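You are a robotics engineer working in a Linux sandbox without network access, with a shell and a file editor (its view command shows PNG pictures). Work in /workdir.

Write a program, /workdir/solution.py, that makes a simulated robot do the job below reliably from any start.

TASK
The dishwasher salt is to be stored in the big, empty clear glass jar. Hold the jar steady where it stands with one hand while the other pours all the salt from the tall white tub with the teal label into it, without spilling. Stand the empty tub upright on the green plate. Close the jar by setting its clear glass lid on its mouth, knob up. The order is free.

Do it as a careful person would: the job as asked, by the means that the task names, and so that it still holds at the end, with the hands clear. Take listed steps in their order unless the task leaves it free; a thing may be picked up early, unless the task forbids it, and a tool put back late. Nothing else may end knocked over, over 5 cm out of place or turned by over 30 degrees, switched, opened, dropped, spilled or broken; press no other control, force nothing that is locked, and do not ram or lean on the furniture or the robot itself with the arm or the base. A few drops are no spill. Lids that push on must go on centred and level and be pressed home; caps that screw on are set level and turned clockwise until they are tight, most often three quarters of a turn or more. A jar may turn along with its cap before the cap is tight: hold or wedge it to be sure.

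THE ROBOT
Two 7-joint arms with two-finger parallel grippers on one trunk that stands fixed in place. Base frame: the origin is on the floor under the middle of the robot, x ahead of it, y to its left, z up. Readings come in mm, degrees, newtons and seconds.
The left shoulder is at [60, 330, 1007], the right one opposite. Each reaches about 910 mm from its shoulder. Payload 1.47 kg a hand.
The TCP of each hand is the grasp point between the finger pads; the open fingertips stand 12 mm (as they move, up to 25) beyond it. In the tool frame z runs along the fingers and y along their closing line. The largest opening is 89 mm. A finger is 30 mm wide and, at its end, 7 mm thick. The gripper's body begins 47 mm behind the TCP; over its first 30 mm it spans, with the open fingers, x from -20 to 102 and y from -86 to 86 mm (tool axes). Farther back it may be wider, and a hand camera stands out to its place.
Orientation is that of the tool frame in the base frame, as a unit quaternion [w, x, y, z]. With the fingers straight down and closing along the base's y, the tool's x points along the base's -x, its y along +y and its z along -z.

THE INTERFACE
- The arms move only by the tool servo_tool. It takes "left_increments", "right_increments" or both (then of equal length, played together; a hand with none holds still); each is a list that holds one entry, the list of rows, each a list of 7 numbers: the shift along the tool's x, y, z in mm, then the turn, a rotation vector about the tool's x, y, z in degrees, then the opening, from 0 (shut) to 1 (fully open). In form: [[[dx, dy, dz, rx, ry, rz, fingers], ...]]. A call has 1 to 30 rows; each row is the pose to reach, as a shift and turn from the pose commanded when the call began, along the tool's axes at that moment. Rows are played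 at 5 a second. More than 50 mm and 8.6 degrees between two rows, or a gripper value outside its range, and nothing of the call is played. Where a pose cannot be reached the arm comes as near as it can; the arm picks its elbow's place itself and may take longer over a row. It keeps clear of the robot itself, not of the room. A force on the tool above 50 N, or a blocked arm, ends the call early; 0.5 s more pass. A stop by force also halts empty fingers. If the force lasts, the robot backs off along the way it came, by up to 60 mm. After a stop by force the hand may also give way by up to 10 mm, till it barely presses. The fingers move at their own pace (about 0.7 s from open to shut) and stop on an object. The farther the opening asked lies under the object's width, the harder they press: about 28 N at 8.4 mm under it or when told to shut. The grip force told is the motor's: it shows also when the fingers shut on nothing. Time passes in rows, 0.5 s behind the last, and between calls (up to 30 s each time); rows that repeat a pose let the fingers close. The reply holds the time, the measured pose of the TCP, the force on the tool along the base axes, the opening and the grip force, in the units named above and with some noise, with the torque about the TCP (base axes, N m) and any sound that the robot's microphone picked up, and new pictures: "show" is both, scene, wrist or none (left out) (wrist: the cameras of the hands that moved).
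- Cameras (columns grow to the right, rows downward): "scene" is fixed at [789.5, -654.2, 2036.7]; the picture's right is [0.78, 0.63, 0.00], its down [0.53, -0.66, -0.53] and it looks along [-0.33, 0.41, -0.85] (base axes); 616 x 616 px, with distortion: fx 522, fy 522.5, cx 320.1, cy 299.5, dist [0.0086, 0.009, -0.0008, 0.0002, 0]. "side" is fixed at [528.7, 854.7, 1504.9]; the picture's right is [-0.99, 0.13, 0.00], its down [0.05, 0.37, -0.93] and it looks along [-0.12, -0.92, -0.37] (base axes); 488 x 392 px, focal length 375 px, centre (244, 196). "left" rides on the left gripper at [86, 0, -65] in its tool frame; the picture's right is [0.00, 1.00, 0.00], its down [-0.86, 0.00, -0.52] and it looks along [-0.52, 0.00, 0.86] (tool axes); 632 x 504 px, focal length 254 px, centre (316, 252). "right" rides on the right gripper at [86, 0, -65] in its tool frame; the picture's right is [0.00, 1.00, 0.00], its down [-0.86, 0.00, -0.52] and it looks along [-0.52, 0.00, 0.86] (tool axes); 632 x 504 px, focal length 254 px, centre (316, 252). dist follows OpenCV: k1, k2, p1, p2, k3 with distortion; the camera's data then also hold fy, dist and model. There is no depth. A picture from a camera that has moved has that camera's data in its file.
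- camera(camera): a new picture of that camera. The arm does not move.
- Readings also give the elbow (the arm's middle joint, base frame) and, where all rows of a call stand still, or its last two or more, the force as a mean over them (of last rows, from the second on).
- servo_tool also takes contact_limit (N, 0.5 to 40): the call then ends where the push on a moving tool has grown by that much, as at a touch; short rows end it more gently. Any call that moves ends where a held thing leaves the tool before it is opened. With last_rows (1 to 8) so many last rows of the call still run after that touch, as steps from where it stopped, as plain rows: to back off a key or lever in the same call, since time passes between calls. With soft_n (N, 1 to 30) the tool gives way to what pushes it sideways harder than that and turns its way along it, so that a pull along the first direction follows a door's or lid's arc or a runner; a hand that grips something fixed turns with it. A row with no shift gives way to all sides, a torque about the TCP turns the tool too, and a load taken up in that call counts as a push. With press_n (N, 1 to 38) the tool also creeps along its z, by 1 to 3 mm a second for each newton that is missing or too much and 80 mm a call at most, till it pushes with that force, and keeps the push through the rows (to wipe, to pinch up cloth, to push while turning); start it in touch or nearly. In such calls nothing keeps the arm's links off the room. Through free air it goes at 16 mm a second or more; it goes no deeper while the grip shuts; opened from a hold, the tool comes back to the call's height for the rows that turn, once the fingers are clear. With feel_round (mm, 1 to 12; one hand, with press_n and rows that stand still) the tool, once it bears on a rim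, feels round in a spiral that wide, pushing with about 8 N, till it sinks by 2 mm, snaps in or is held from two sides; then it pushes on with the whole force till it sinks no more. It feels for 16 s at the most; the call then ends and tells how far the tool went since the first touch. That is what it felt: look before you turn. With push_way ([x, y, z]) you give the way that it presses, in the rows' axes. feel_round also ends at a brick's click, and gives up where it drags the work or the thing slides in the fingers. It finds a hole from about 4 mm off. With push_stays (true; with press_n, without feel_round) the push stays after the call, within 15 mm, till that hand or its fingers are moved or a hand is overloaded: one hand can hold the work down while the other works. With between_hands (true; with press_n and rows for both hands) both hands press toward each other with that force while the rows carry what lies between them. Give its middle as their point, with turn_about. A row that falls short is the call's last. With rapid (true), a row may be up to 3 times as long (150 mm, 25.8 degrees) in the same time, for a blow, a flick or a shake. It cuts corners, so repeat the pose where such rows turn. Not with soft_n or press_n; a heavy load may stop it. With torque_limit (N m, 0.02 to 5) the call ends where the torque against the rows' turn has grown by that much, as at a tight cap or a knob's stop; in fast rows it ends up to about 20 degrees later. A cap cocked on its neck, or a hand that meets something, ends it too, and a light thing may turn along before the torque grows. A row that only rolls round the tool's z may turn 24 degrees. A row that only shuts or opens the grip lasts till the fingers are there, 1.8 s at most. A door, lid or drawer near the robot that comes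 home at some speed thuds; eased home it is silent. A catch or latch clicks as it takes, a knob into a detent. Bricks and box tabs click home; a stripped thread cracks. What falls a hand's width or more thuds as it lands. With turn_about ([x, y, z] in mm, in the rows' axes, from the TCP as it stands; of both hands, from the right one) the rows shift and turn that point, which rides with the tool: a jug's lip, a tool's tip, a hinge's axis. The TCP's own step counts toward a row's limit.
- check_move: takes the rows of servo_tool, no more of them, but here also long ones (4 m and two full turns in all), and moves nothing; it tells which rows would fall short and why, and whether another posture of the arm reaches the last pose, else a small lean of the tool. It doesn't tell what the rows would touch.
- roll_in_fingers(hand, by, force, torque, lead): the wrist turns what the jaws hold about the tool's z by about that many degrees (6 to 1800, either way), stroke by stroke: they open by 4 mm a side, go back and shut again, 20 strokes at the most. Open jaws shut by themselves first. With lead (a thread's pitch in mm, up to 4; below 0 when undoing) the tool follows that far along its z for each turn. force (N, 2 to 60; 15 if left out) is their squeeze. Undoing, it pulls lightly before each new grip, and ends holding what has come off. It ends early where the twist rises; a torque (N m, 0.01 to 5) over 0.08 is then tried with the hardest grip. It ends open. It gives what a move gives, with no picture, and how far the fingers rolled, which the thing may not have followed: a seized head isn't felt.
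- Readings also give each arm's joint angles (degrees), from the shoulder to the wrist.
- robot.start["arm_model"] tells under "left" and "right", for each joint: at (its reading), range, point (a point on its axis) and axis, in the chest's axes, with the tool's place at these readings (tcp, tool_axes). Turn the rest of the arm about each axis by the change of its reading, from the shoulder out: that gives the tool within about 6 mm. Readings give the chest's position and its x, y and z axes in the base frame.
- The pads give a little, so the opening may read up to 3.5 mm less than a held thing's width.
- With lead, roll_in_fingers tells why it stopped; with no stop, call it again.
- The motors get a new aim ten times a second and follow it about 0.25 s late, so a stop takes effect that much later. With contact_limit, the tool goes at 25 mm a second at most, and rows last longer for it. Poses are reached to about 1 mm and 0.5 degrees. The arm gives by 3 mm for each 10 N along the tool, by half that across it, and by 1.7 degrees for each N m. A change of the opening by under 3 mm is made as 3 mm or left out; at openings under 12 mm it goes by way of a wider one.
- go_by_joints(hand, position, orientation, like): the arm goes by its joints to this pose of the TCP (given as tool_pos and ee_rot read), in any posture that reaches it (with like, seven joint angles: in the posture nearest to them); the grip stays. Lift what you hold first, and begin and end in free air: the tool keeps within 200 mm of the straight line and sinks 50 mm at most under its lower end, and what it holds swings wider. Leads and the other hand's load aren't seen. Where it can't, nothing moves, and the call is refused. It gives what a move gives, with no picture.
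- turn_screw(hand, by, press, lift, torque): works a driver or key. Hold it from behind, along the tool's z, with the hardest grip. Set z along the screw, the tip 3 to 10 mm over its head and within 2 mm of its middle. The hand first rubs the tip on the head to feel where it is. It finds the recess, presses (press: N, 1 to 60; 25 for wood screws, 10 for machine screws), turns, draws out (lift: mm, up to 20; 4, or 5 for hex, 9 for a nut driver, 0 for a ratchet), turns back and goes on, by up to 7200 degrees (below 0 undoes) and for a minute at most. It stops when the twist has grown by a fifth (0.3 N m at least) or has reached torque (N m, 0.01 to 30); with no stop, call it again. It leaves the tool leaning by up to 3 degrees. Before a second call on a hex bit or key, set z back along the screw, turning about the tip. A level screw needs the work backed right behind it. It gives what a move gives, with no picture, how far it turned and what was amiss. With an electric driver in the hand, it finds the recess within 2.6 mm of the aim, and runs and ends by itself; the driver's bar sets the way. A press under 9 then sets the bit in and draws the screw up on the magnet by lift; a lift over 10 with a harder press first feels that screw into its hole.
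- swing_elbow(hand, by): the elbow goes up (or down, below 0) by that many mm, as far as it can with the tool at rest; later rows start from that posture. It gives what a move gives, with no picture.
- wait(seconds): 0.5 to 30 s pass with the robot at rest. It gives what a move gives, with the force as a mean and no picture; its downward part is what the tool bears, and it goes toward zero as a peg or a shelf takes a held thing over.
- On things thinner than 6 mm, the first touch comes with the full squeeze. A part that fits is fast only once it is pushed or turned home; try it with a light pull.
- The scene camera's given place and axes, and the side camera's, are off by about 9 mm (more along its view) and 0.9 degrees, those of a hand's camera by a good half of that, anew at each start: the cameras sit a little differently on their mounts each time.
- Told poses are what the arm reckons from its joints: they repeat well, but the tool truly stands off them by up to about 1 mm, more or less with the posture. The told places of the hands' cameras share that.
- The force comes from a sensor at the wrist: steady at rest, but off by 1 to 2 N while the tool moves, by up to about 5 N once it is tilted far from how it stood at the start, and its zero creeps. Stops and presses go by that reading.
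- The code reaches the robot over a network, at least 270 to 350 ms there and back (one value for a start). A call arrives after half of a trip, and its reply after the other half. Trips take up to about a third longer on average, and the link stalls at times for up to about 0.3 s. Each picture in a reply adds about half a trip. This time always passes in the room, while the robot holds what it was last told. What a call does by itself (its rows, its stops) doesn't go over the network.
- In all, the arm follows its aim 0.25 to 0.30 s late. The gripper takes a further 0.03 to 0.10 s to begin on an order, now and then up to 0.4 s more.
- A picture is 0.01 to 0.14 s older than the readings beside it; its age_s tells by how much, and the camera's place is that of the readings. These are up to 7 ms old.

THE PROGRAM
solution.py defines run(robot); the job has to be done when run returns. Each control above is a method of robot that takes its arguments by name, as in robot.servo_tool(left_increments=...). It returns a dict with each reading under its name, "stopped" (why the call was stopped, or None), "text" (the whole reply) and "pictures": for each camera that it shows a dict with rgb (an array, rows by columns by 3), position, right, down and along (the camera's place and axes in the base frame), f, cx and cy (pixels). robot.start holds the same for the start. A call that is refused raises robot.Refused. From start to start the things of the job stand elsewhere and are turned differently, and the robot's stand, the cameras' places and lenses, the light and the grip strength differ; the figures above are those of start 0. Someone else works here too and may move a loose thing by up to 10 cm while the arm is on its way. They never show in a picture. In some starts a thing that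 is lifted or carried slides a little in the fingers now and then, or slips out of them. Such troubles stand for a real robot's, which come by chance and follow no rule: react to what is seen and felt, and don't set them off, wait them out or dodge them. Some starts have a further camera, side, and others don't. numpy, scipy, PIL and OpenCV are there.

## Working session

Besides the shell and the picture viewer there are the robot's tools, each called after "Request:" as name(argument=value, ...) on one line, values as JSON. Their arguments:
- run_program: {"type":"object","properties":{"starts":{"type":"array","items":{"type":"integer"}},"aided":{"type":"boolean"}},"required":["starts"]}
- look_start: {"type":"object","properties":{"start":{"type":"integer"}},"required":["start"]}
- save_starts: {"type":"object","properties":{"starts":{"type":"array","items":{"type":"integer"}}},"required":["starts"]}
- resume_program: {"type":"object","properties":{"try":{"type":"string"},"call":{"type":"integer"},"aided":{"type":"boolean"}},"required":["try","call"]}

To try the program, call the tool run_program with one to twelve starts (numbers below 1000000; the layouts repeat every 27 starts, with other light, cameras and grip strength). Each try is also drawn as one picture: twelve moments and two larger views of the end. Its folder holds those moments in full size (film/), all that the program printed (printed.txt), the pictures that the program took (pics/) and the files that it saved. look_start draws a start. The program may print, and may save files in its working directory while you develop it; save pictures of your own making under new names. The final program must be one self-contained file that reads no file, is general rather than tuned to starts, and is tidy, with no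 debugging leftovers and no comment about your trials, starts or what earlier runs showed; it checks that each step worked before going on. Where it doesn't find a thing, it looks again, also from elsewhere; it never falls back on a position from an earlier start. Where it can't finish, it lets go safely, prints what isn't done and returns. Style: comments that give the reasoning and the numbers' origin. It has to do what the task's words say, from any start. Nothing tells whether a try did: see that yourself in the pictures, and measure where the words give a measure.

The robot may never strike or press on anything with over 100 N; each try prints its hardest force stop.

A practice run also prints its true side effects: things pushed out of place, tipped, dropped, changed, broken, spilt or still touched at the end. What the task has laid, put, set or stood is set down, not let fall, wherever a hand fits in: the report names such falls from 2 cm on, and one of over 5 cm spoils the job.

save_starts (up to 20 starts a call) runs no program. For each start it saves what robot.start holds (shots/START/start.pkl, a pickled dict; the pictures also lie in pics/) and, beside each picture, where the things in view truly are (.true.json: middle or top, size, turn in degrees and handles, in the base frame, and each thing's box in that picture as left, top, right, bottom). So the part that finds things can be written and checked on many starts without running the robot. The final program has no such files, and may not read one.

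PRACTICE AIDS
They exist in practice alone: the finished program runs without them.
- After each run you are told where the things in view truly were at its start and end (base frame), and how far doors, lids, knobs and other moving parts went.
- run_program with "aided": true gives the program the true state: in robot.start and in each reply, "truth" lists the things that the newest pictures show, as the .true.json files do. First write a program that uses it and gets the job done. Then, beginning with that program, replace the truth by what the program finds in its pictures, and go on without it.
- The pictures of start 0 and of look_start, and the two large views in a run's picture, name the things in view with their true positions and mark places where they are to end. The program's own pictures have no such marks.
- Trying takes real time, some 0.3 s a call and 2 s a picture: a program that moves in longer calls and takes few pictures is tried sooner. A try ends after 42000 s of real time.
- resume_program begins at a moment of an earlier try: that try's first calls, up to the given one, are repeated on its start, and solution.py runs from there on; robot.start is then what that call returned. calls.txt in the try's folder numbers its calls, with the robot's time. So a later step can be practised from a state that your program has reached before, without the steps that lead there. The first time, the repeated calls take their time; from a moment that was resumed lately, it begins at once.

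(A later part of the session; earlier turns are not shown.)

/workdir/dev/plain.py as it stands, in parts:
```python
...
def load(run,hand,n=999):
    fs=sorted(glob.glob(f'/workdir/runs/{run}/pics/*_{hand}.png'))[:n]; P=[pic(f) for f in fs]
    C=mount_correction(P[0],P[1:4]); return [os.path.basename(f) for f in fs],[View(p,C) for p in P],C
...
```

```bash
cd /workdir && sed -n 420,1079p solution.py | head -c 29000
```

```text
HIGH = COUNTER + 310   # at this height a hand, and the tub or lid in it, passes over the open jar
# Places (x, |y|, z) from which the wrist cameras survey the counter, as high as the arms reach.
# They don't lie on one line, so that the three pictures also give the camera's tilt.
STATIONS = np.array([(525, 290, 1295), (500, 200, 1200), (525, 110, 1285)], float)
# Joint angles at the first station, solved from the arm model. The left elbow stands 30 degrees out
# from straight up; the right one 60 degrees, which leaves its wrist the whole roll of the pour.
POSTURES = {"left": [64, -21, -40, 86, -24, 83, 20], "right": [-83, 37, 131, 84, -48, 95, 34]}


def raised(m, height=HIGH):
    return shift(z=max(0.0, height - m[2, 3])) @ m


def gripper_balls(width):
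    """The hand as balls (x, y, z, radius) in tool axes: fingers, links, body, camera, wrist."""
    tip, side = 12 + 13 * (1 - (width / 89) ** 2), width / 2
    rods = [((0, -30, -67), (0, 30, -67), 21), ((0, -22, -100), (0, 22, -100), 33),
            ((0, -15, -130), (0, 15, -130), 38), ((-45, 0, -95), (-45, 0, -115), 19),
            ((92, 0, -76), (92, 0, -77), 22), ((0, 0, -160), (0, 0, -250), 44)]
    for s in (1, -1):
        rods += [((x, s * (side + 4), tip - 4), (x, s * (side + 5), tip - 35), 5) for x in (-11, 0, 11)]
        for x in (-8, 8):
            knuckle = (x, s * (side + 32), tip - 72)
            rods += [((x, s * (side + 10), tip - 44), knuckle, 10), (knuckle, (x, s * 45, -88), 10)]
    return np.array([(*spot, r) for a, b, r in rods
                     for spot in np.linspace(a, b, int(np.linalg.norm(np.subtract(b, a)) / r) + 2)])


def jar_clearance(poses, width, jar):
    """Least gap between the hand, opened to width, and the jar along the poses."""
    balls, poses = gripper_balls(width), np.array(through(poses, step=15))
    spots = balls[:, :3] @ poses[:, :3, :3].transpose(0, 2, 1) + poses[:, None, :3, 3] - jar
    radius, height = np.hypot(spots[..., 0], spots[..., 1]), spots[..., 2]
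    wall = np.vstack([np.linspace(a, b, 12) for a, b in zip(JAR_OUTLINE, JAR_OUTLINE[1:])])
    gap = np.hypot(np.maximum(radius[..., None] - wall[:, 0], 0), height[..., None] - wall[:, 1]).min(-1)
    return (gap - balls[:, 3]).min()


class Hand:
    """One arm with its gripper and camera. readings is shared by both hands and kept fresh."""

    def __init__(self, robot, readings, name):
        self.robot, self.readings, self.name = robot, readings, name
        self.side = np.array([1, 1 if name == "left" else -1, 1])
        self.shoulder = robot.start["chest position"] + self.side * (60, 330, 0)
        self.opening = 1.0
        self.correction = np.eye(4)

    def reading(self, key):
        return np.array(self.readings[f"{self.name}_{key}"], float)

    @property
    def pose(self):
        return pose(self.reading("tool_pos"),
                    Rotation.from_quat(np.roll(self.reading("ee_rot"), -1)).as_matrix())

    @property
    def width(self):
        return float(self.reading("gripper_width"))

    def bearing(self, point):
        """Compass heading from the shoulder to the point, the easiest one for the wrist."""
        way = point - self.shoulder
        return np.degrees(np.arctan2(way[1], way[0]))

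    def stations(self, offset=(0, 0, 0)):
        return [pose(place * self.side, pitched(62)) for place in STATIONS + offset]

    def stretch(self, m):
        """The way from the shoulder to the wrist, which lies 270 mm behind the TCP."""
        return place_of(m @ shift(z=-270)) - self.shoulder

    def above(self, m):
        """m at the carrying height or more, drawn in where it would stretch the arm over 690 mm."""
        way = self.stretch(raised(m))
        excess = np.hypot(way[0], way[1]) - np.sqrt(690 ** 2 - way[2] ** 2)
        return pose(-max(0.0, excess) * unit(way * (1, 1, 0))) @ raised(m)

    def can_follow(self, poses):
        """Whether the arm reaches all the poses in turn.

        Folded to under 250 mm it is about to meet the trunk, and the least correction may fail.
        """
        return (min(np.linalg.norm(self.stretch(p)) for p in poses) > 250
                and "every row is in reach" in self.robot.check_move(**self.rows(poses))["text"])

    def picture(self):
        return self.robot.camera(camera=self.name)["pictures"][self.name]

    def look(self):
        return View(self.picture(), self.correction)

    def pictures(self, stations):
        """A picture from each of the poses; the hand ends out of the other's way."""
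        pictures = []
        for station in stations:
            self.move(station)
            pictures.append(self.picture())
        self.move(self.stations()[0])
        return pictures

    def rows(self, poses):
        steps = np.linalg.inv(self.pose) @ np.array(poses)
        return {f"{self.name}_increments": [[[*place_of(s).tolist(), *rotation_vector(s[:3, :3]).tolist(),
                                              self.opening] for s in steps]]}

    def play(self, poses, **options):
        """Servo through the poses, one a row; returns why it was stopped, or None."""
        for first in range(0, len(poses), 30):
            self.readings.update(self.robot.servo_tool(**self.rows(poses[first:first + 30]), **options))
            if self.readings["stopped"]:
                return self.readings["stopped"]
        return None

    def move(self, *poses, **steps):
        """Go through free air in straight lines, and make sure that the hand got there."""
        if all(max(apart(self.pose, p)) < 1 for p in poses):
            return
        # The last pose comes twice, to let the arm settle.
        stopped = self.play(through([self.pose, *poses, poses[-1]], **steps))
        if not stopped and max(apart(self.pose, poses[-1])) > 3:
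            stopped = self.play(line(self.pose, poses[-1], **steps))
        if stopped or max(apart(self.pose, poses[-1])) > 5:
            raise Trouble(f"the {self.name} hand did not get where it should: {stopped or 'out of reach'}")

    def rise(self):
        self.move(self.above(self.pose), step=20)

    def feel(self, goal, step):
        """Go slowly toward the goal; True if something was met on the way.

        The force reading wanders by up to 2 N in motion, so the limit is 3 N and a touch counts
        only when a second try gets no further.
        """
        touch = None
        for _ in range(5):
            if not self.play(line(self.pose, goal, step), contact_limit=3):
                return False
            if touch is not None and apart(self.pose, touch)[0] < 1.5:
                break
            touch = self.pose
        return True

    def fingers(self, width):
        """Open or shut to this width where the hand stands."""
        self.opening = min(1.0, width / 89)
        self.play([self.pose] * 4)

    def swing(self, goal):
        """Go by the joints, to the posture nearest to the one that the job needs."""
        self.readings.update(self.robot.go_by_joints(
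            hand=self.name, position=place_of(goal).tolist(), like=POSTURES[self.name],
            orientation=np.roll(Rotation.from_matrix(goal[:3, :3]).as_quat(), 1).tolist()))

    def go_home(self):
        """Leave the things by the straight way, then undo any twist that the arm has taken on."""
        up, home = self.above(self.pose), self.stations()[0]
        if self.can_follow([up, home]):
            self.rise()
            self.move(home)
        else:
            self.play(line(self.pose, up, 20))   # as far up as a twisted arm gets
        self.swing(home)


# ------------------------------------------------------------------------------ grips and paths

HEADINGS = (0, -15, 15, -30, 30, -45, 45, -60, 60)   # turns away from the easiest heading
PINCH_SIDE = 70        # compass direction from the jar's axis to the pinch: left and a little ahead
LID_HEADING = -30      # about the direction from the left shoulder to the middle of the counter
POUR_WAYS = (115, 100, 130, 90)   # compass directions in which the salt may run, best first


def overhead(heading):
    """The tool, in the jar's frame, with the camera looking straight down from 410 mm."""
    return upright(410 * Z, heading) @ pose(axes=pitched(59)) @ pose(-place_of(MOUNT))


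class Grip:
    """How a thing is taken.

    stops are the tool's poses in the thing's frame on the way in, each with the shape that the
    camera sees from there. The first two lie above the thing and the last is the grip itself.
    opening is the fingers' width on the way, width the range in which they end on the thing.
    room is how far the thing can slide down before it leaves the pads.
    """

    def __init__(self, stops, opening, width, room=None):
        self.stops, self.opening, self.width, self.room = stops, opening, width, room
        self.tool, self.shape = stops[-1]


# The tub is taken at half height from the side, 5 mm short of its axis to keep the gripper's body
# off it; 20 degrees of pitch lift the wrist off the counter and let the camera look into the tub.
# It tips before the wrist feels it, so the hand looks every 25 mm, too short a push to upset it.
ON_TUB = pose((-5, 0, 63), pitched(20))
TUB_GRIP = Grip([(shift(-75, 0, 247) @ ON_TUB, TUB), (shift(-75, 0, 110) @ ON_TUB, TUB_NEAR),
                 (shift(-75, 0, 30) @ ON_TUB, TUB_NEAR), (shift(-50, 0, 20) @ ON_TUB, TUB_NEAR),
                 (shift(-25, 0, 10) @ ON_TUB, TUB_NEAR), (ON_TUB, TUB_NEAR)], 89, (70, 83), 67)
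# The lid is taken by its knob, 37 mm wide at 60 mm height. At 55 degrees of pitch the arm reaches
# far and the camera looks straight down on the lid.
ON_LID = pose((0, 0, 60), pitched(55)) @ shift(z=-8)
LID_GRIP = Grip([(shift(z=244) @ ON_LID, LID), (shift(z=70) @ ON_LID, LID_NEAR),
                 (ON_LID, LID_NEAR)], 67, (30, 42), 27)
# The jar is wider than the jaws, so they pinch its lip. They lean out by 35 degrees, as the lip's
# flare does, and 25 degrees toward the robot, which leaves the mouth to the other hand.
ON_JAR = (pose((59, -3.5, 205), spin(Y, 35) @ np.column_stack([-Y, -X, -Z]) @ spin(Y, 25))
          @ shift(z=-25))
JAR_GRIP = Grip([(overhead(LID_HEADING - PINCH_SIDE), JAR), (ON_JAR @ shift(z=-50), JAR_NEAR),
                 (ON_JAR, JAR_NEAR)], 31, (4, 20))
BACK = shift(z=-60)    # draws the open fingers clear of what they held


def pouring(jar, way, tilt):
    """The tub's frame at this tilt of a pour in the compass direction way.

    The tub turns about its lip. The lip stays 22 mm short of the axis of the 114 mm wide mouth,
    as the salt runs out forward, and sinks as far as keeps the tub's foot 10 mm off the jar.
    The hand points 20 degrees off the tilt's axis, toward the jar, so that it stays off the rim.
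    """
    above = np.interp(tilt, (0, 30, 45, 60, 75, 95, 120, 135), (150, 100, 72, 50, 36, 20, 20, 30))
    return (upright(jar, way) @ shift(-22, 0, JAR_HEIGHT + above) @ turn(Y, tilt)
            @ shift(-TUB_RADIUS, 0, -TUB_HEIGHT) @ turn(Z, -70))


def skimming(tub, goal, jar):
    """Frames that take the upright tub to goal, at the goal's height wherever the jar allows.

    Its foot passes 20 mm over the jar's lip, and is down 210 mm from the jar's axis, where the
    hand has room beside the belly too.
    """
    frames = [tub.copy(), *line(tub, goal)]
    for frame in frames:
        away = np.linalg.norm((place_of(frame) - jar)[:2])
        frame[2, 3] = np.interp(away, (130, 210), (COUNTER + JAR_HEIGHT + 20, goal[2, 3]))
    return frames


def ways_down(middle, heading):
    """Paths to the usual grip on the tub that lies on its side, the easiest first.

    The hand begins as it holds a standing tub, high and far from the jar, points down and turns,
    by little over half a turn at most. A lean of 17 degrees about the tub lets it reach farther.
    """
    spot = shift(560, -400, 1170)
    angles = [angle for angle in (heading % 360, heading % 360 - 360) if abs(angle) < 215]
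    for angle, lean in itertools.product(sorted(angles, key=abs), (0.3, 0, -0.3)):
        tub = lying(middle, angle, lean * X - Z)
        yield [spot @ pose(axes=ON_TUB[:3, :3]),
               *(spot @ turn(Z, part * angle) @ pose(axes=pitched(90)) for part in (0, 0.5, 1)),
               tub @ shift(x=-65) @ ON_TUB, tub @ ON_TUB]


def salt_left(view, tub):
    """Whether grains show on the tub's floor: their contrast is about 0.3, the bare floor's 0.05."""
    spots = grid(*[np.arange(-25, 26.0)] * 2, [4.0])
    eye = place_of(np.linalg.inv(tub) @ view.camera)
    in_mouth = spots + (eye - spots) * (TUB_HEIGHT - 4) / (eye[2] - 4)
    # The wall's foot and the near rim, which hides part of the floor, are edges too: keep off both.
    clear = (np.hypot(*spots[:, :2].T) < 25) & (np.hypot(*in_mouth[:, :2].T) < 33)
    image = np.log(view.grey + 20)
    grains = cv2.GaussianBlur(image, (0, 0), 2) - cv2.GaussianBlur(image, (0, 0), 6)
    contrast = sample(grains, view.project(spots[clear] @ tub[:3, :3].T + place_of(tub)))
    return clear.any() and np.percentile(contrast, 99) > 0.15


# ------------------------------------------------------------------------------------- the job

class Load:
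    """A thing in a hand: how it was gripped, where it stood and how the tool sits on it now."""

    def __init__(self, grip, origin, tool):
        self.grip, self.origin, self.tool = grip, origin, np.linalg.inv(origin) @ tool


class Job:
    def __init__(self, robot):
        self.robot = robot
        readings = dict(robot.start)
        self.left, self.right = Hand(robot, readings, "left"), Hand(robot, readings, "right")
        self.feet = {}     # by name: where each thing was last seen standing
        self.loads = {}    # by hand: what it holds
        self.setbacks = 0
        self.troubled = self.emptied = False

    # -- looking

    def survey(self):
        """Calibrate both wrist cameras and find the four things."""
        views = []
        for hand in (self.left, self.right):
            hand.fingers(89)
            hand.swing(hand.stations()[0])
            pictures = hand.pictures(hand.stations())
            hand.correction = mount_correction(self.robot.start["pictures"][hand.name], pictures)
            views += [View(picture, hand.correction) for picture in pictures]
        for shape in (JAR, TUB, PLATE, LID):
            self.find(views, shape)

    def find(self, views, shape):
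        if not self.search(views, shape):
            self.look_around(shape)

    def search(self, views, shape):
        """Look for a thing on all of the counter that the arms reach."""
        foot = locate(views, shape, np.array([650, 0, COUNTER]), (300, 720), 4.0)
        if foot is not None:
            self.feet[shape.name] = foot
        return foot is not None

    def look_around(self, shape):
        """Search again with the hands that are free, from other places each time."""
        self.feet.pop(shape.name, None)
        free = [hand for hand in (self.left, self.right) if hand not in self.loads]
        for offset in ((0, 0, 0), (70, -50, -30), (-70, 80, 0)):
            for hand in free:
                hand.go_home()
            views = [View(picture, hand.correction) for hand in free
                     for picture in hand.pictures(map(hand.above, hand.stations(offset)))]
            if views and self.search(views, shape):
                return

    def foot(self, shape):
        """Where a thing stands; it is sought if that isn't known."""
        if shape.name not in self.feet:
            self.look_around(shape)
        if shape.name not in self.feet:
            raise Trouble(f"the {shape.name} was not found")
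        return self.feet[shape.name]

    def track(self, hand, shape, wide):
        """Look at a thing again; True if it is still where it was.

        Its old place is tried first, so that a look-alike nearby can't draw the fit away. It is
        then sought as far as someone may have moved it, and with wide after that everywhere.
        The hand may be a few mm off its told height, which a near look takes out.
        """
        views, old = [hand.look()], self.foot(shape)
        foot = locate(views, shape, old, (12, 12, 6) if shape.near else (12, 12))
        if foot is None:
            foot = locate(views, shape, old, (130, 130))
        if foot is None:
            if wide:
                self.look_around(shape)
            return False
        self.feet[shape.name] = foot
        return np.linalg.norm((foot - old)[:2]) < 10

    def has_moved(self, hand, shape):
        """Whether a thing that may be half hidden is clearly seen elsewhere; that is then noted."""
        seen = locate([hand.look()], shape, self.foot(shape), (130, 130), 3.0)
        if seen is None or np.linalg.norm(seen - self.foot(shape)) < 20:
            return False
        self.feet[shape.name] = seen
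        return True

    def holds(self, hand):
        least, most = self.loads[hand].grip.width
        return least < hand.width < most

    def watch(self, hand):
        """See how the load sits in the fingers now, as it may have slid; returns the view."""
        load = self.loads[hand]
        if not self.holds(hand):
            raise Trouble(f"the {load.grip.shape.name} slipped out of the fingers")
        view = hand.look()
        frame = locate_held(view, load.grip.shape, view.tool @ np.linalg.inv(load.tool), load.grip.room)
        if frame is None:
            raise Trouble(f"the {load.grip.shape.name} is not seen between the fingers")
        load.tool = np.linalg.inv(frame) @ view.tool
        return view

    def watch_closely(self, hand):
        """The same, but a load is to be taken afresh once it has used a third of its room.

        Sideways that is 9 mm, as the pads are 30 mm wide.
        """
        self.watch(hand)
        load = self.loads[hand]
        if (np.abs(place_of(load.tool - load.grip.tool)) > (9, 9, load.grip.room / 3)).any():
            raise Trouble(f"the {load.grip.shape.name} has slid too far in the fingers")

    # -- taking and putting

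    def frames_at(self, hand, foot):
        """The frames in which a standing thing might be taken or put there, the easiest first.

        After each setback the hand comes from another side, for another view and another path.
        """
        easiest = hand.bearing(foot) + HEADINGS[self.setbacks % 3]
        return [upright(foot, easiest + heading) for heading in HEADINGS]

    def choose(self, hand, paths, width):
        """The first of the paths that the arm can follow well clear of the jar, else the clearest."""
        best, best_gap = None, 2
        for path in paths:
            gap = jar_clearance(path, width, self.foot(JAR))
            if gap > best_gap and hand.can_follow(path):
                best, best_gap = path, gap
                if gap > 15:
                    break
        if best is None:
            raise Trouble(f"the {hand.name} hand has no free way")
        return best

    def approach(self, hand, stops, opening, heading=None):
        """Go in by the stops, looking at the thing from each; returns the thing's frame.

        Where it has moved, or the hand meets something, the hand backs out and starts again.
        """
        first, shape = stops[0]
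        for _ in range(6):
            hand.rise()
            if heading is None:
                paths = [[hand.above(frame @ first), *(frame @ tool for tool, _ in stops[1:])]
                         for frame in self.frames_at(hand, self.foot(shape))]
                frame = self.choose(hand, paths, opening)[-1] @ np.linalg.inv(stops[-1][0])
            else:
                frame = upright(self.foot(shape), heading)
            hand.opening, passed = opening / 89, []
            for tool, look in stops:
                if len(passed) < 2:
                    hand.move(frame @ tool if passed else hand.above(frame @ tool))
                elif hand.feel(frame @ tool, 5):
                    break
                if not self.track(hand, look, wide=not passed):
                    break
                frame[:3, 3] = self.foot(shape)
                passed.append(hand.pose)
            else:
                return frame
            hand.move(*reversed(passed), step=20)
        raise Trouble(f"the {hand.name} hand did not get to the {shape.name}")

    def grip(self, hand, grip, heading=None):
        frame = self.approach(hand, grip.stops, grip.opening, heading)
        hand.move(frame @ grip.tool)
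        self.loads[hand] = load = Load(grip, frame, frame @ grip.tool)
        hand.fingers(0)
        load.tool = np.linalg.inv(frame) @ hand.pose
        if not self.holds(hand):
            raise Trouble(f"the {grip.shape.name} is not between the fingers")

    def take(self, hand, grip):
        """Grip the tub or the lid, lift it a little and see that it comes along."""
        self.grip(hand, grip)
        self.watch(hand)
        hand.move(shift(z=30) @ hand.pose, step=8)
        self.watch_closely(hand)

    def lower(self, hand, frame, hover):
        """Lower the load onto the frame, after a last look at it from hover mm above.

        Returns how far above the frame it came to rest.
        """
        load = self.loads[hand]
        hand.move(shift(z=hover) @ frame @ load.tool, step=20)
        self.watch(hand)
        goal = frame @ load.tool
        hand.move(shift(z=32) @ goal)
        hand.feel(shift(z=-15) @ goal, 2)
        return hand.pose[2, 3] - goal[2, 3]

    def let_go(self, hand):
        """Open, draw the fingers straight back and go up."""
        hand.fingers(self.loads[hand].grip.opening)
        del self.loads[hand]
        hand.move(hand.pose @ BACK, step=12)
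        hand.rise()

    def put_back(self, hand):
        """Stand the load where it came from, feeling for the counter from as high as it may hang."""
        load = self.loads[hand]
        goal = load.origin @ load.tool
        if np.linalg.norm(place_of(hand.pose)[:2] - place_of(goal)[:2]) > 30:
            hand.rise()
            hand.move(hand.above(raised(goal, hand.pose[2, 3])), step=20)
        hand.move(shift(z=min(load.grip.room + 15, hand.pose[2, 3] - goal[2, 3])) @ goal, step=20)
        hand.feel(shift(z=-load.grip.room / 2) @ goal, 2)

    # -- the steps

    def pour(self):
        """Hold the jar with the left hand and empty the tub into it with the right."""
        self.grip(self.left, JAR_GRIP, PINCH_SIDE)
        hand, jar = self.right, self.foot(JAR)
        self.take(hand, TUB_GRIP)
        hand.rise()
        self.watch_closely(hand)
        load = self.loads[hand]

        def path(way, tilts):
            return [pouring(jar, way, tilt) @ load.tool for tilt in tilts]

        way = next((way for way in POUR_WAYS if hand.can_follow(path(way, range(0, 136, 15)))), None)
        if way is None:
            raise Trouble("the right arm can't reach the pour")
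        hand.move(*path(way, [0]), step=20)
        for _ in range(3):
            try:
                # The salt begins to run at about 90 degrees; from 70 on the tub turns 7.5 degrees a second.
                for tilts in (np.arange(4, 41, 4), np.arange(43, 71, 3), np.r_[71.5:135:1.5, [135] * 5]):
                    self.watch_closely(hand)
                    if not self.holds(self.left):
                        raise Trouble("the jar is no longer held")
                    hand.move(*path(way, tilts))
            finally:
                tilt = np.degrees(np.arccos(min(1.0, (hand.pose @ np.linalg.inv(load.tool))[2, 2])))
                hand.move(*path(way, [*np.arange(tilt - 5, 0, -5), 0]))
            self.emptied = not salt_left(self.watch(hand), hand.pose @ np.linalg.inv(load.tool))
            if self.emptied:
                break

    def retake_tub(self):
        """Take the tub up again after a slip; if it lies on its side, turn it upright.

        It may have pushed the plate or landed on it, so the plate and its own height are seen anew.
        """
        hand = self.right
        views = [View(picture, hand.correction) for picture in hand.pictures(hand.stations())]
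        self.find(views, PLATE)
        standing = locate(views, TUB, self.foot(TUB), (16, 16, 16)) if self.search(views, TUB) else None
        if standing is not None:
            self.feet[TUB.name] = standing
        found = locate_lying(views) if standing is None else None
        if found is None:
            self.take(hand, TUB_GRIP)
            return
        *way, tool = self.choose(hand, ways_down(*found), 89)
        hand.move(*way, step=25)
        hand.feel(tool, 4)
        self.loads[hand] = load = Load(TUB_GRIP, tool @ np.linalg.inv(ON_TUB), hand.pose)
        hand.fingers(0)
        self.watch(hand)
        hand.move(*reversed(way), step=15)
        load.origin = upright(found[0] - TUB_RADIUS * Z, 0)
        self.watch(hand)

    def carry_tub(self, well):
        """Bring the tub over the well as low as the arm can, so that a slip is a short fall.

        Returns the frame in which it will stand.
        """
        hand, tool = self.right, self.loads[self.right].tool
        tub, jar = hand.pose @ np.linalg.inv(tool), self.foot(JAR)
        paths = ([*(skimming(tub, shift(z=height) @ frame, jar) @ tool), frame @ tool, frame @ tool @ BACK]
                 for height in (35, 120, 240) for frame in self.frames_at(hand, well))
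        *way, standing, _ = self.choose(hand, paths, 89)
        hand.move(*way, step=25)
        return standing @ np.linalg.inv(tool)

    def stand_tub(self):
        """Stand the tub in the middle of the plate.

        The tub hides the plate from its own hand, so the left hand watches it from above the jar.
        On the plate's rim the tub would rest 11 mm too high.
        """
        hand = self.right
        if hand not in self.loads:
            self.retake_tub()
        for _ in range(4):
            frame = self.carry_tub(self.foot(PLATE) + PLATE_WELL * Z)
            if self.left in self.loads:
                self.let_go(self.left)
            self.left.move(self.left.above(upright(self.foot(JAR), PINCH_SIDE) @ ON_JAR @ BACK))
            if not self.has_moved(self.left, PLATE) and -11 < self.lower(hand, frame, 35) < 7:
                break
        else:
            del self.feet[PLATE.name]
            raise Trouble("the tub found no footing on the plate")
        self.feet[TUB.name] = place_of(frame)
        self.let_go(hand)
        self.track(hand, TUB, wide=True)
        plate = locate([hand.look()], PLATE, self.foot(PLATE), (130, 130), 4.0)
        if plate is None or np.linalg.norm((self.foot(TUB) - plate)[:2]) > 35:
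            del self.feet[PLATE.name]
            raise Trouble("the tub is not seen standing on the plate")
        hand.go_home()

    def sees_lid(self, seat):
        """Whether the lid shows on the jar from any of three sides; from above the salt drowns it."""
        hand = self.left
        for aside in (shift(0, 120, 20), shift(-110, 0, 20), shift(0, -120, 20)):
            hand.move(hand.above(upright(self.foot(JAR), LID_HEADING) @ aside @ overhead(0)))
            if locate([hand.look()], LID_ON_JAR, place_of(seat), (8, 8)) is not None:
                return True
        return False

    def close_jar(self):
        """Set the lid into the jar's mouth.

        Its skirt has 4 mm of play in the neck. On the rim it would rest 8 mm or more too high;
        that is counted from where the same hand saw it stand on the counter.
        """
        hand = self.left
        self.approach(hand, [(overhead(0), JAR)], LID_GRIP.opening, LID_HEADING)
        self.take(hand, LID_GRIP)
        hand.rise()
        self.watch_closely(hand)
        seat = upright((*self.foot(JAR)[:2], self.foot(LID)[2] + LID_SEAT), LID_HEADING)
        hover = shift(z=60) @ seat @ self.loads[hand].tool
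        hand.move(raised(hand.pose, hover[2, 3]), hover, step=25)
        if self.has_moved(hand, JAR_NEAR):
            raise Trouble("the jar has been moved")
        for _ in range(2):
            height = self.lower(hand, seat, 60)
            if 4.5 < height < 15:
                on_rim = hand.pose
                hand.play([on_rim] * 3, press_n=8, feel_round=8, push_way=(-Z @ on_rim[:3, :3]).tolist())
                height -= on_rim[2, 3] - hand.pose[2, 3]
            if -11 < height < 4.5:
                break
        else:
            raise Trouble("the lid did not sink into the jar's mouth")
        self.let_go(hand)
        if not self.sees_lid(seat):
            raise Trouble("the lid is not seen on the jar")

    def park(self):
        for hand in (self.left, self.right):
            hand.go_home()

    # -- when a step fails

    def recover(self):
        """Put back what is held and bring both hands up, so that a step can start afresh."""
        for hand in (self.right, self.left):
            if hand in self.loads:
                if self.holds(hand) and self.loads[hand].grip is not JAR_GRIP:
                    self.put_back(hand)
       
```

```bash
cd /workdir && sed -n 100,180p runs/028_start142/calls.txt | cut -c1-200; echo; sed -n 95,150p runs/028_start146/calls.txt | cut -c1-200
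```

```text
100 180.0 s check_move
101 182.6 s servo_tool
102 182.9 s camera
103 185.2 s servo_tool
104 185.5 s camera
105 189.4 s servo_tool
106 189.7 s camera
107 192.1 s servo_tool
108 192.3 s camera
109 195.0 s servo_tool
110 195.3 s camera
111 197.7 s servo_tool
112 198.0 s check_move
113 199.0 s go_by_joints
114 201.3 s servo_tool
115 203.3 s servo_tool
116 205.3 s servo_tool
117 205.6 s check_move
118 207.5 s servo_tool
119 208.7 s go_by_joints
120 211.5 s servo_tool
121 211.8 s camera
122 212.4 s check_move
123 214.9 s servo_tool
124 215.2 s camera
125 217.5 s servo_tool
126 217.8 s camera
127 222.0 s servo_tool
128 222.3 s camera
129 223.8 s servo_tool
130 225.8 s servo_tool
131 226.1 s camera
132 228.7 s servo_tool
133 229.0 s camera
134 233.2 s servo_tool
135 233.5 s camera
136 238.1 s servo_tool
137 238.4 s camera
138 240.0 s servo_tool
139 240.3 s camera
140 242.4 s servo_tool
141 247.2 s servo_tool
142 248.6 s servo_tool
143 250.4 s servo_tool
144 252.7 s servo_tool
145 254.5 s servo_tool
146 254.8 s camera
147 255.3 s check_move
148 257.6 s servo_tool
149 258.7 s go_by_joints
150 259.0 s check_move
151 260.0 s go_by_joints

95 174.7 s servo_tool
96 175.2 s check_move
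97 176.2 s go_by_joints
98 178.5 s servo_tool
99 180.6 s servo_tool
100 183.5 s servo_tool
101 183.8 s check_move
102 185.7 s servo_tool
103 186.9 s go_by_joints
104 189.2 s servo_tool
105 189.5 s camera
106 190.1 s check_move
107 192.3 s servo_tool
108 192.7 s camera
109 194.9 s servo_tool
110 195.3 s camera
111 199.3 s servo_tool
112 199.7 s camera
113 201.3 s servo_tool
114 203.3 s servo_tool
115 203.7 s camera
116 206.4 s servo_tool
117 206.7 s camera
118 210.9 s servo_tool
119 211.2 s camera
120 215.0 s servo_tool
121 215.3 s camera
122 216.9 s servo_tool
123 217.3 s camera
124 219.4 s servo_tool
125 224.0 s servo_tool
126 225.3 s servo_tool
127 227.4 s servo_tool
128 229.4 s servo_tool
129 231.2 s servo_tool
130 231.6 s camera
131 232.2 s check_move
132 234.4 s servo_tool
133 235.4 s go_by_joints
134 235.8 s check_move
135 236.9 s go_by_joints
```

```bash
cd /workdir && cat > dev/t51.py <<'E'
import glob, numpy as np, cv2
from PIL import Image
t=[]
for d in sorted(glob.glob('/workdir/runs/027_*')+glob.glob('/workdir/runs/028_*')):
    fs=sorted(glob.glob(d+'/pics/*_right.png')); im=np.array(Image.open(fs[-3]).convert('RGB'))
    c=cv2.resize(im[150:504,139:493],(250,250),interpolation=cv2.INTER_AREA); c=(255*(c/255.)**.7).astype(np.uint8)
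    cv2.putText(c,d.split('start')[1],(4,16),0,.55,(255,255,0),2); t.append(c)
cv2.imwrite('/workdir/v/b.png',np.vstack([np.hstack(t[i:i+6]) for i in range(0,24,6)])[...,::-1])
E
python3 dev/t51.py; cmp solution.py runs/028_start142/solution.py && echo same
```

```text
same
```

View /workdir/v/b.png

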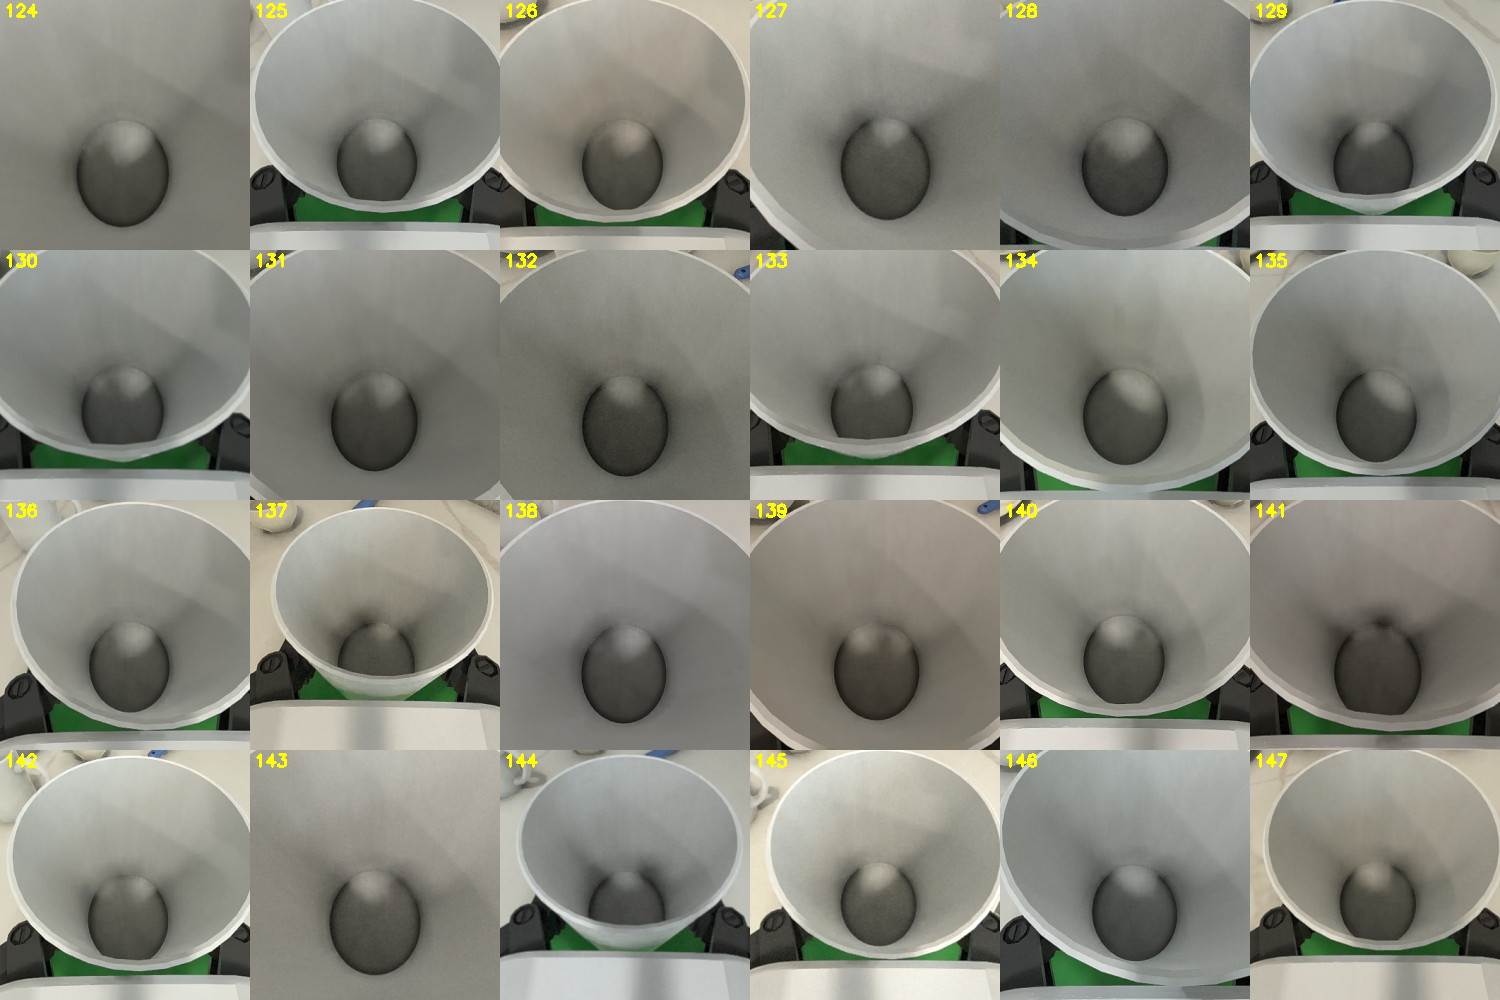

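```bash
cd /workdir && python3 - <<'E'
import glob, json
for s in (142,146):
    print(s)
    for f in sorted(glob.glob(f'runs/028_start{s}/pics/*_left.json')):
        n=int(f.split('/')[-1][:3])
        if n>=90:
            j=json.load(open(f)); print(n,[round(x) for x in j['position']], {k:v for k,v in j.items() if 'time' in k})
E
head -5 runs/028_start142/calls.txt; sed -n 150,220p runs/028_start142/calls.txt | tr '\n' ';'; echo; sed -n 135,220p runs/028_start146/calls.txt| tr '\n' ';'; ls runs/028_start142/film; tail -60 solution.py
```

```text
142
95 [609, -4, 1325] {}
98 [614, 274, 1325] {}
100 [615, 274, 1153] {}
103 [614, 274, 1083] {}
106 [614, 274, 1086] {}
108 [614, 274, 1114] {}
121 [610, -4, 1324] {}
124 [612, 266, 1327] {}
127 [611, 271, 1153] {}
129 [612, 271, 1084] {}
131 [612, 271, 1085] {}
134 [612, 271, 1114] {}
146 [609, -4, 1325] {}
149 [613, 286, 1328] {}
152 [617, 290, 1154] {}
154 [617, 289, 1082] {}
157 [618, 288, 1085] {}
159 [618, 289, 1114] {}
162 [618, 289, 1326] {}
164 [639, -20, 1357] {}
166 [637, -20, 1358] {}
174 [670, 100, 1343] {}
146
97 [657, 71, 1324] {}
100 [634, 277, 1327] {}
102 [634, 276, 1154] {}
107 [732, 254, 1327] {}
109 [732, 254, 1153] {}
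112 [731, 255, 1083] {}
115 [730, 255, 1084] {}
128 [659, 69, 1324] {}
131 [728, 248, 1327] {}
133 [730, 247, 1151] {}
136 [730, 248, 1084] {}
139 [729, 247, 1085] {}
141 [729, 247, 1112] {}
144 [729, 247, 1326] {}
146 [685, 53, 1354] {}
148 [684, 53, 1353] {}
156 [717, 171, 1344] {}
1 1.5 s servo_tool
2 5.8 s go_by_joints
3 6.2 s camera
4 8.1 s servo_tool
5 8.4 s camera
150 259.0 s check_move;151 260.0 s go_by_joints;
135 236.9 s go_by_joints;00_0s.png
01_20s.png
02_39s.png
03_58s.png
04_76s.png
05_108s.png
06_123s.png
07_146s.png
08_175s.png
09_205s.png
10_229s.png
11_260s.png
        seat = upright((*self.foot(JAR)[:2], self.foot(LID)[2] + LID_SEAT), LID_HEADING)
        hover = shift(z=60) @ seat @ self.loads[hand].tool
        hand.move(raised(hand.pose, hover[2, 3]), hover, step=25)
        if self.has_moved(hand, JAR_NEAR):
            raise Trouble("the jar has been moved")
        for _ in range(2):
            height = self.lower(hand, seat, 60)
            if 4.5 < height < 15:
                on_rim = hand.pose
                hand.play([on_rim] * 3, press_n=8, feel_round=8, push_way=(-Z @ on_rim[:3, :3]).tolist())
                height -= on_rim[2, 3] - hand.pose[2, 3]
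            if -11 < height < 4.5:
                break
        else:
            raise Trouble("the lid did not sink into the jar's mouth")
        self.let_go(hand)
        if not self.sees_lid(seat):
            raise Trouble("the lid is not seen on the jar")

    def park(self):
        for hand in (self.left, self.right):
            hand.go_home()

    # -- when a step fails

    def recover(self):
        """Put back what is held and bring both hands up, so that a step can start afresh."""
        for hand in (self.right, self.left):
            if hand in self.loads:
                if self.holds(hand) and self.loads[hand].grip is not JAR_GRIP:
                    self.put_back(hand)
                self.let_go(hand)
            hand.go_home()
        self.setbacks += 1

    def attempt(self, step):
        """Try a step up to eight times; True once it has worked."""
        for _ in range(8):
            try:
                if self.troubled:
                    self.recover()
                    self.troubled = False
                step()
                return True
            except (Trouble, self.robot.Refused) as trouble:
                print(f"{step.__name__}: {trouble}")
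                self.troubled = True
        return False


def run(robot):
    job = Job(robot)
    poured = job.attempt(job.survey) and job.attempt(job.pour)
    # Unless the salt has been poured, the tub stays off the plate and the jar stays open.
    steps = {"pouring all the salt into the jar": poured and job.emptied,
             "standing the tub on the plate": poured and job.attempt(job.stand_tub),
             "closing the jar": poured and job.attempt(job.close_jar),
             "taking the hands away": job.attempt(job.park)}
    undone = [step for step, done in steps.items() if not done]
    print("Not done: " + ", ".join(undone) if undone else "Done.")
```

View /workdir/runs/028_start142/film.png

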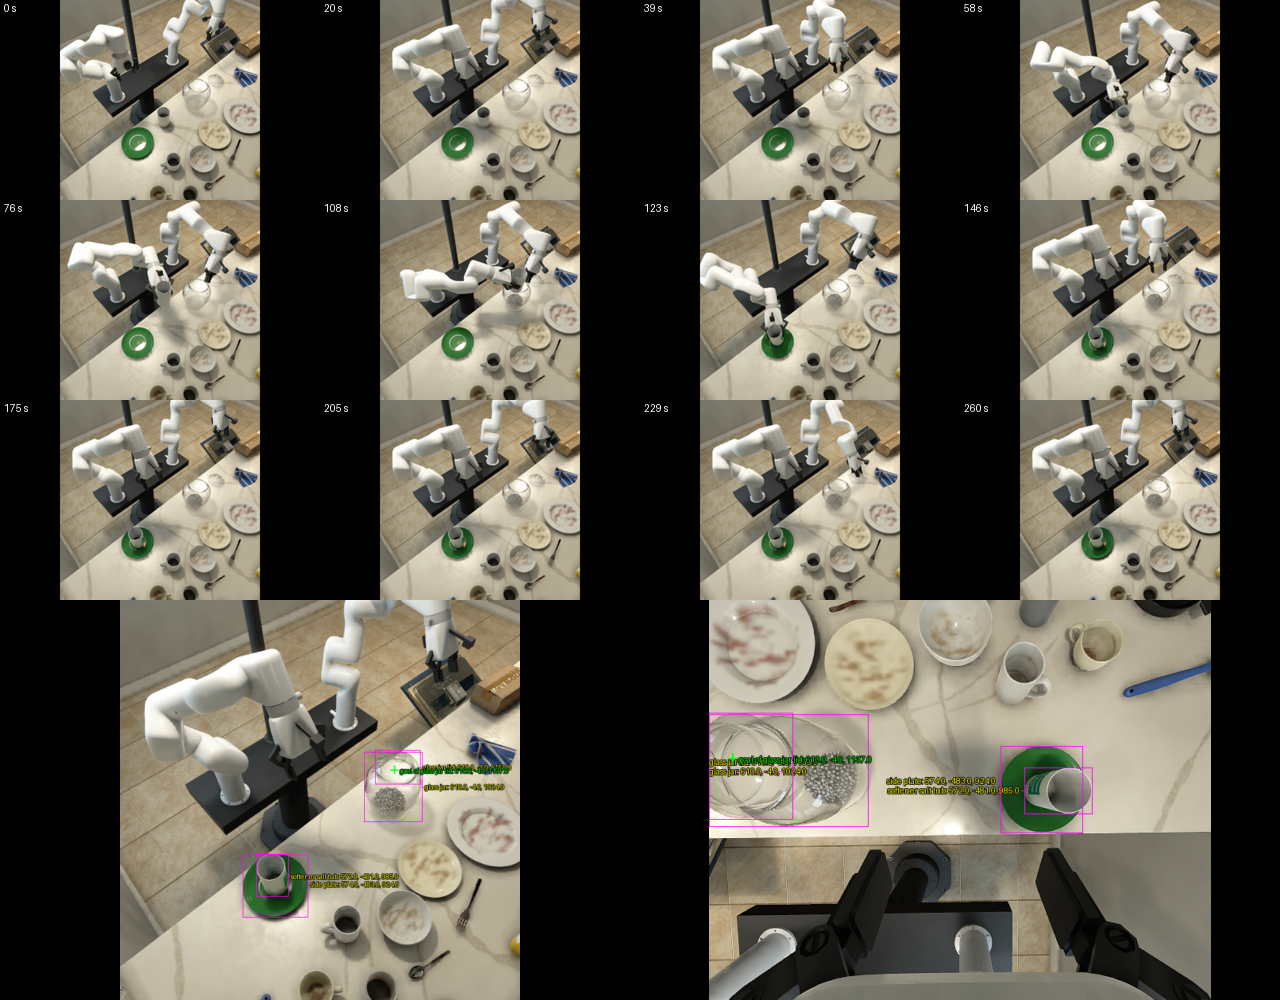

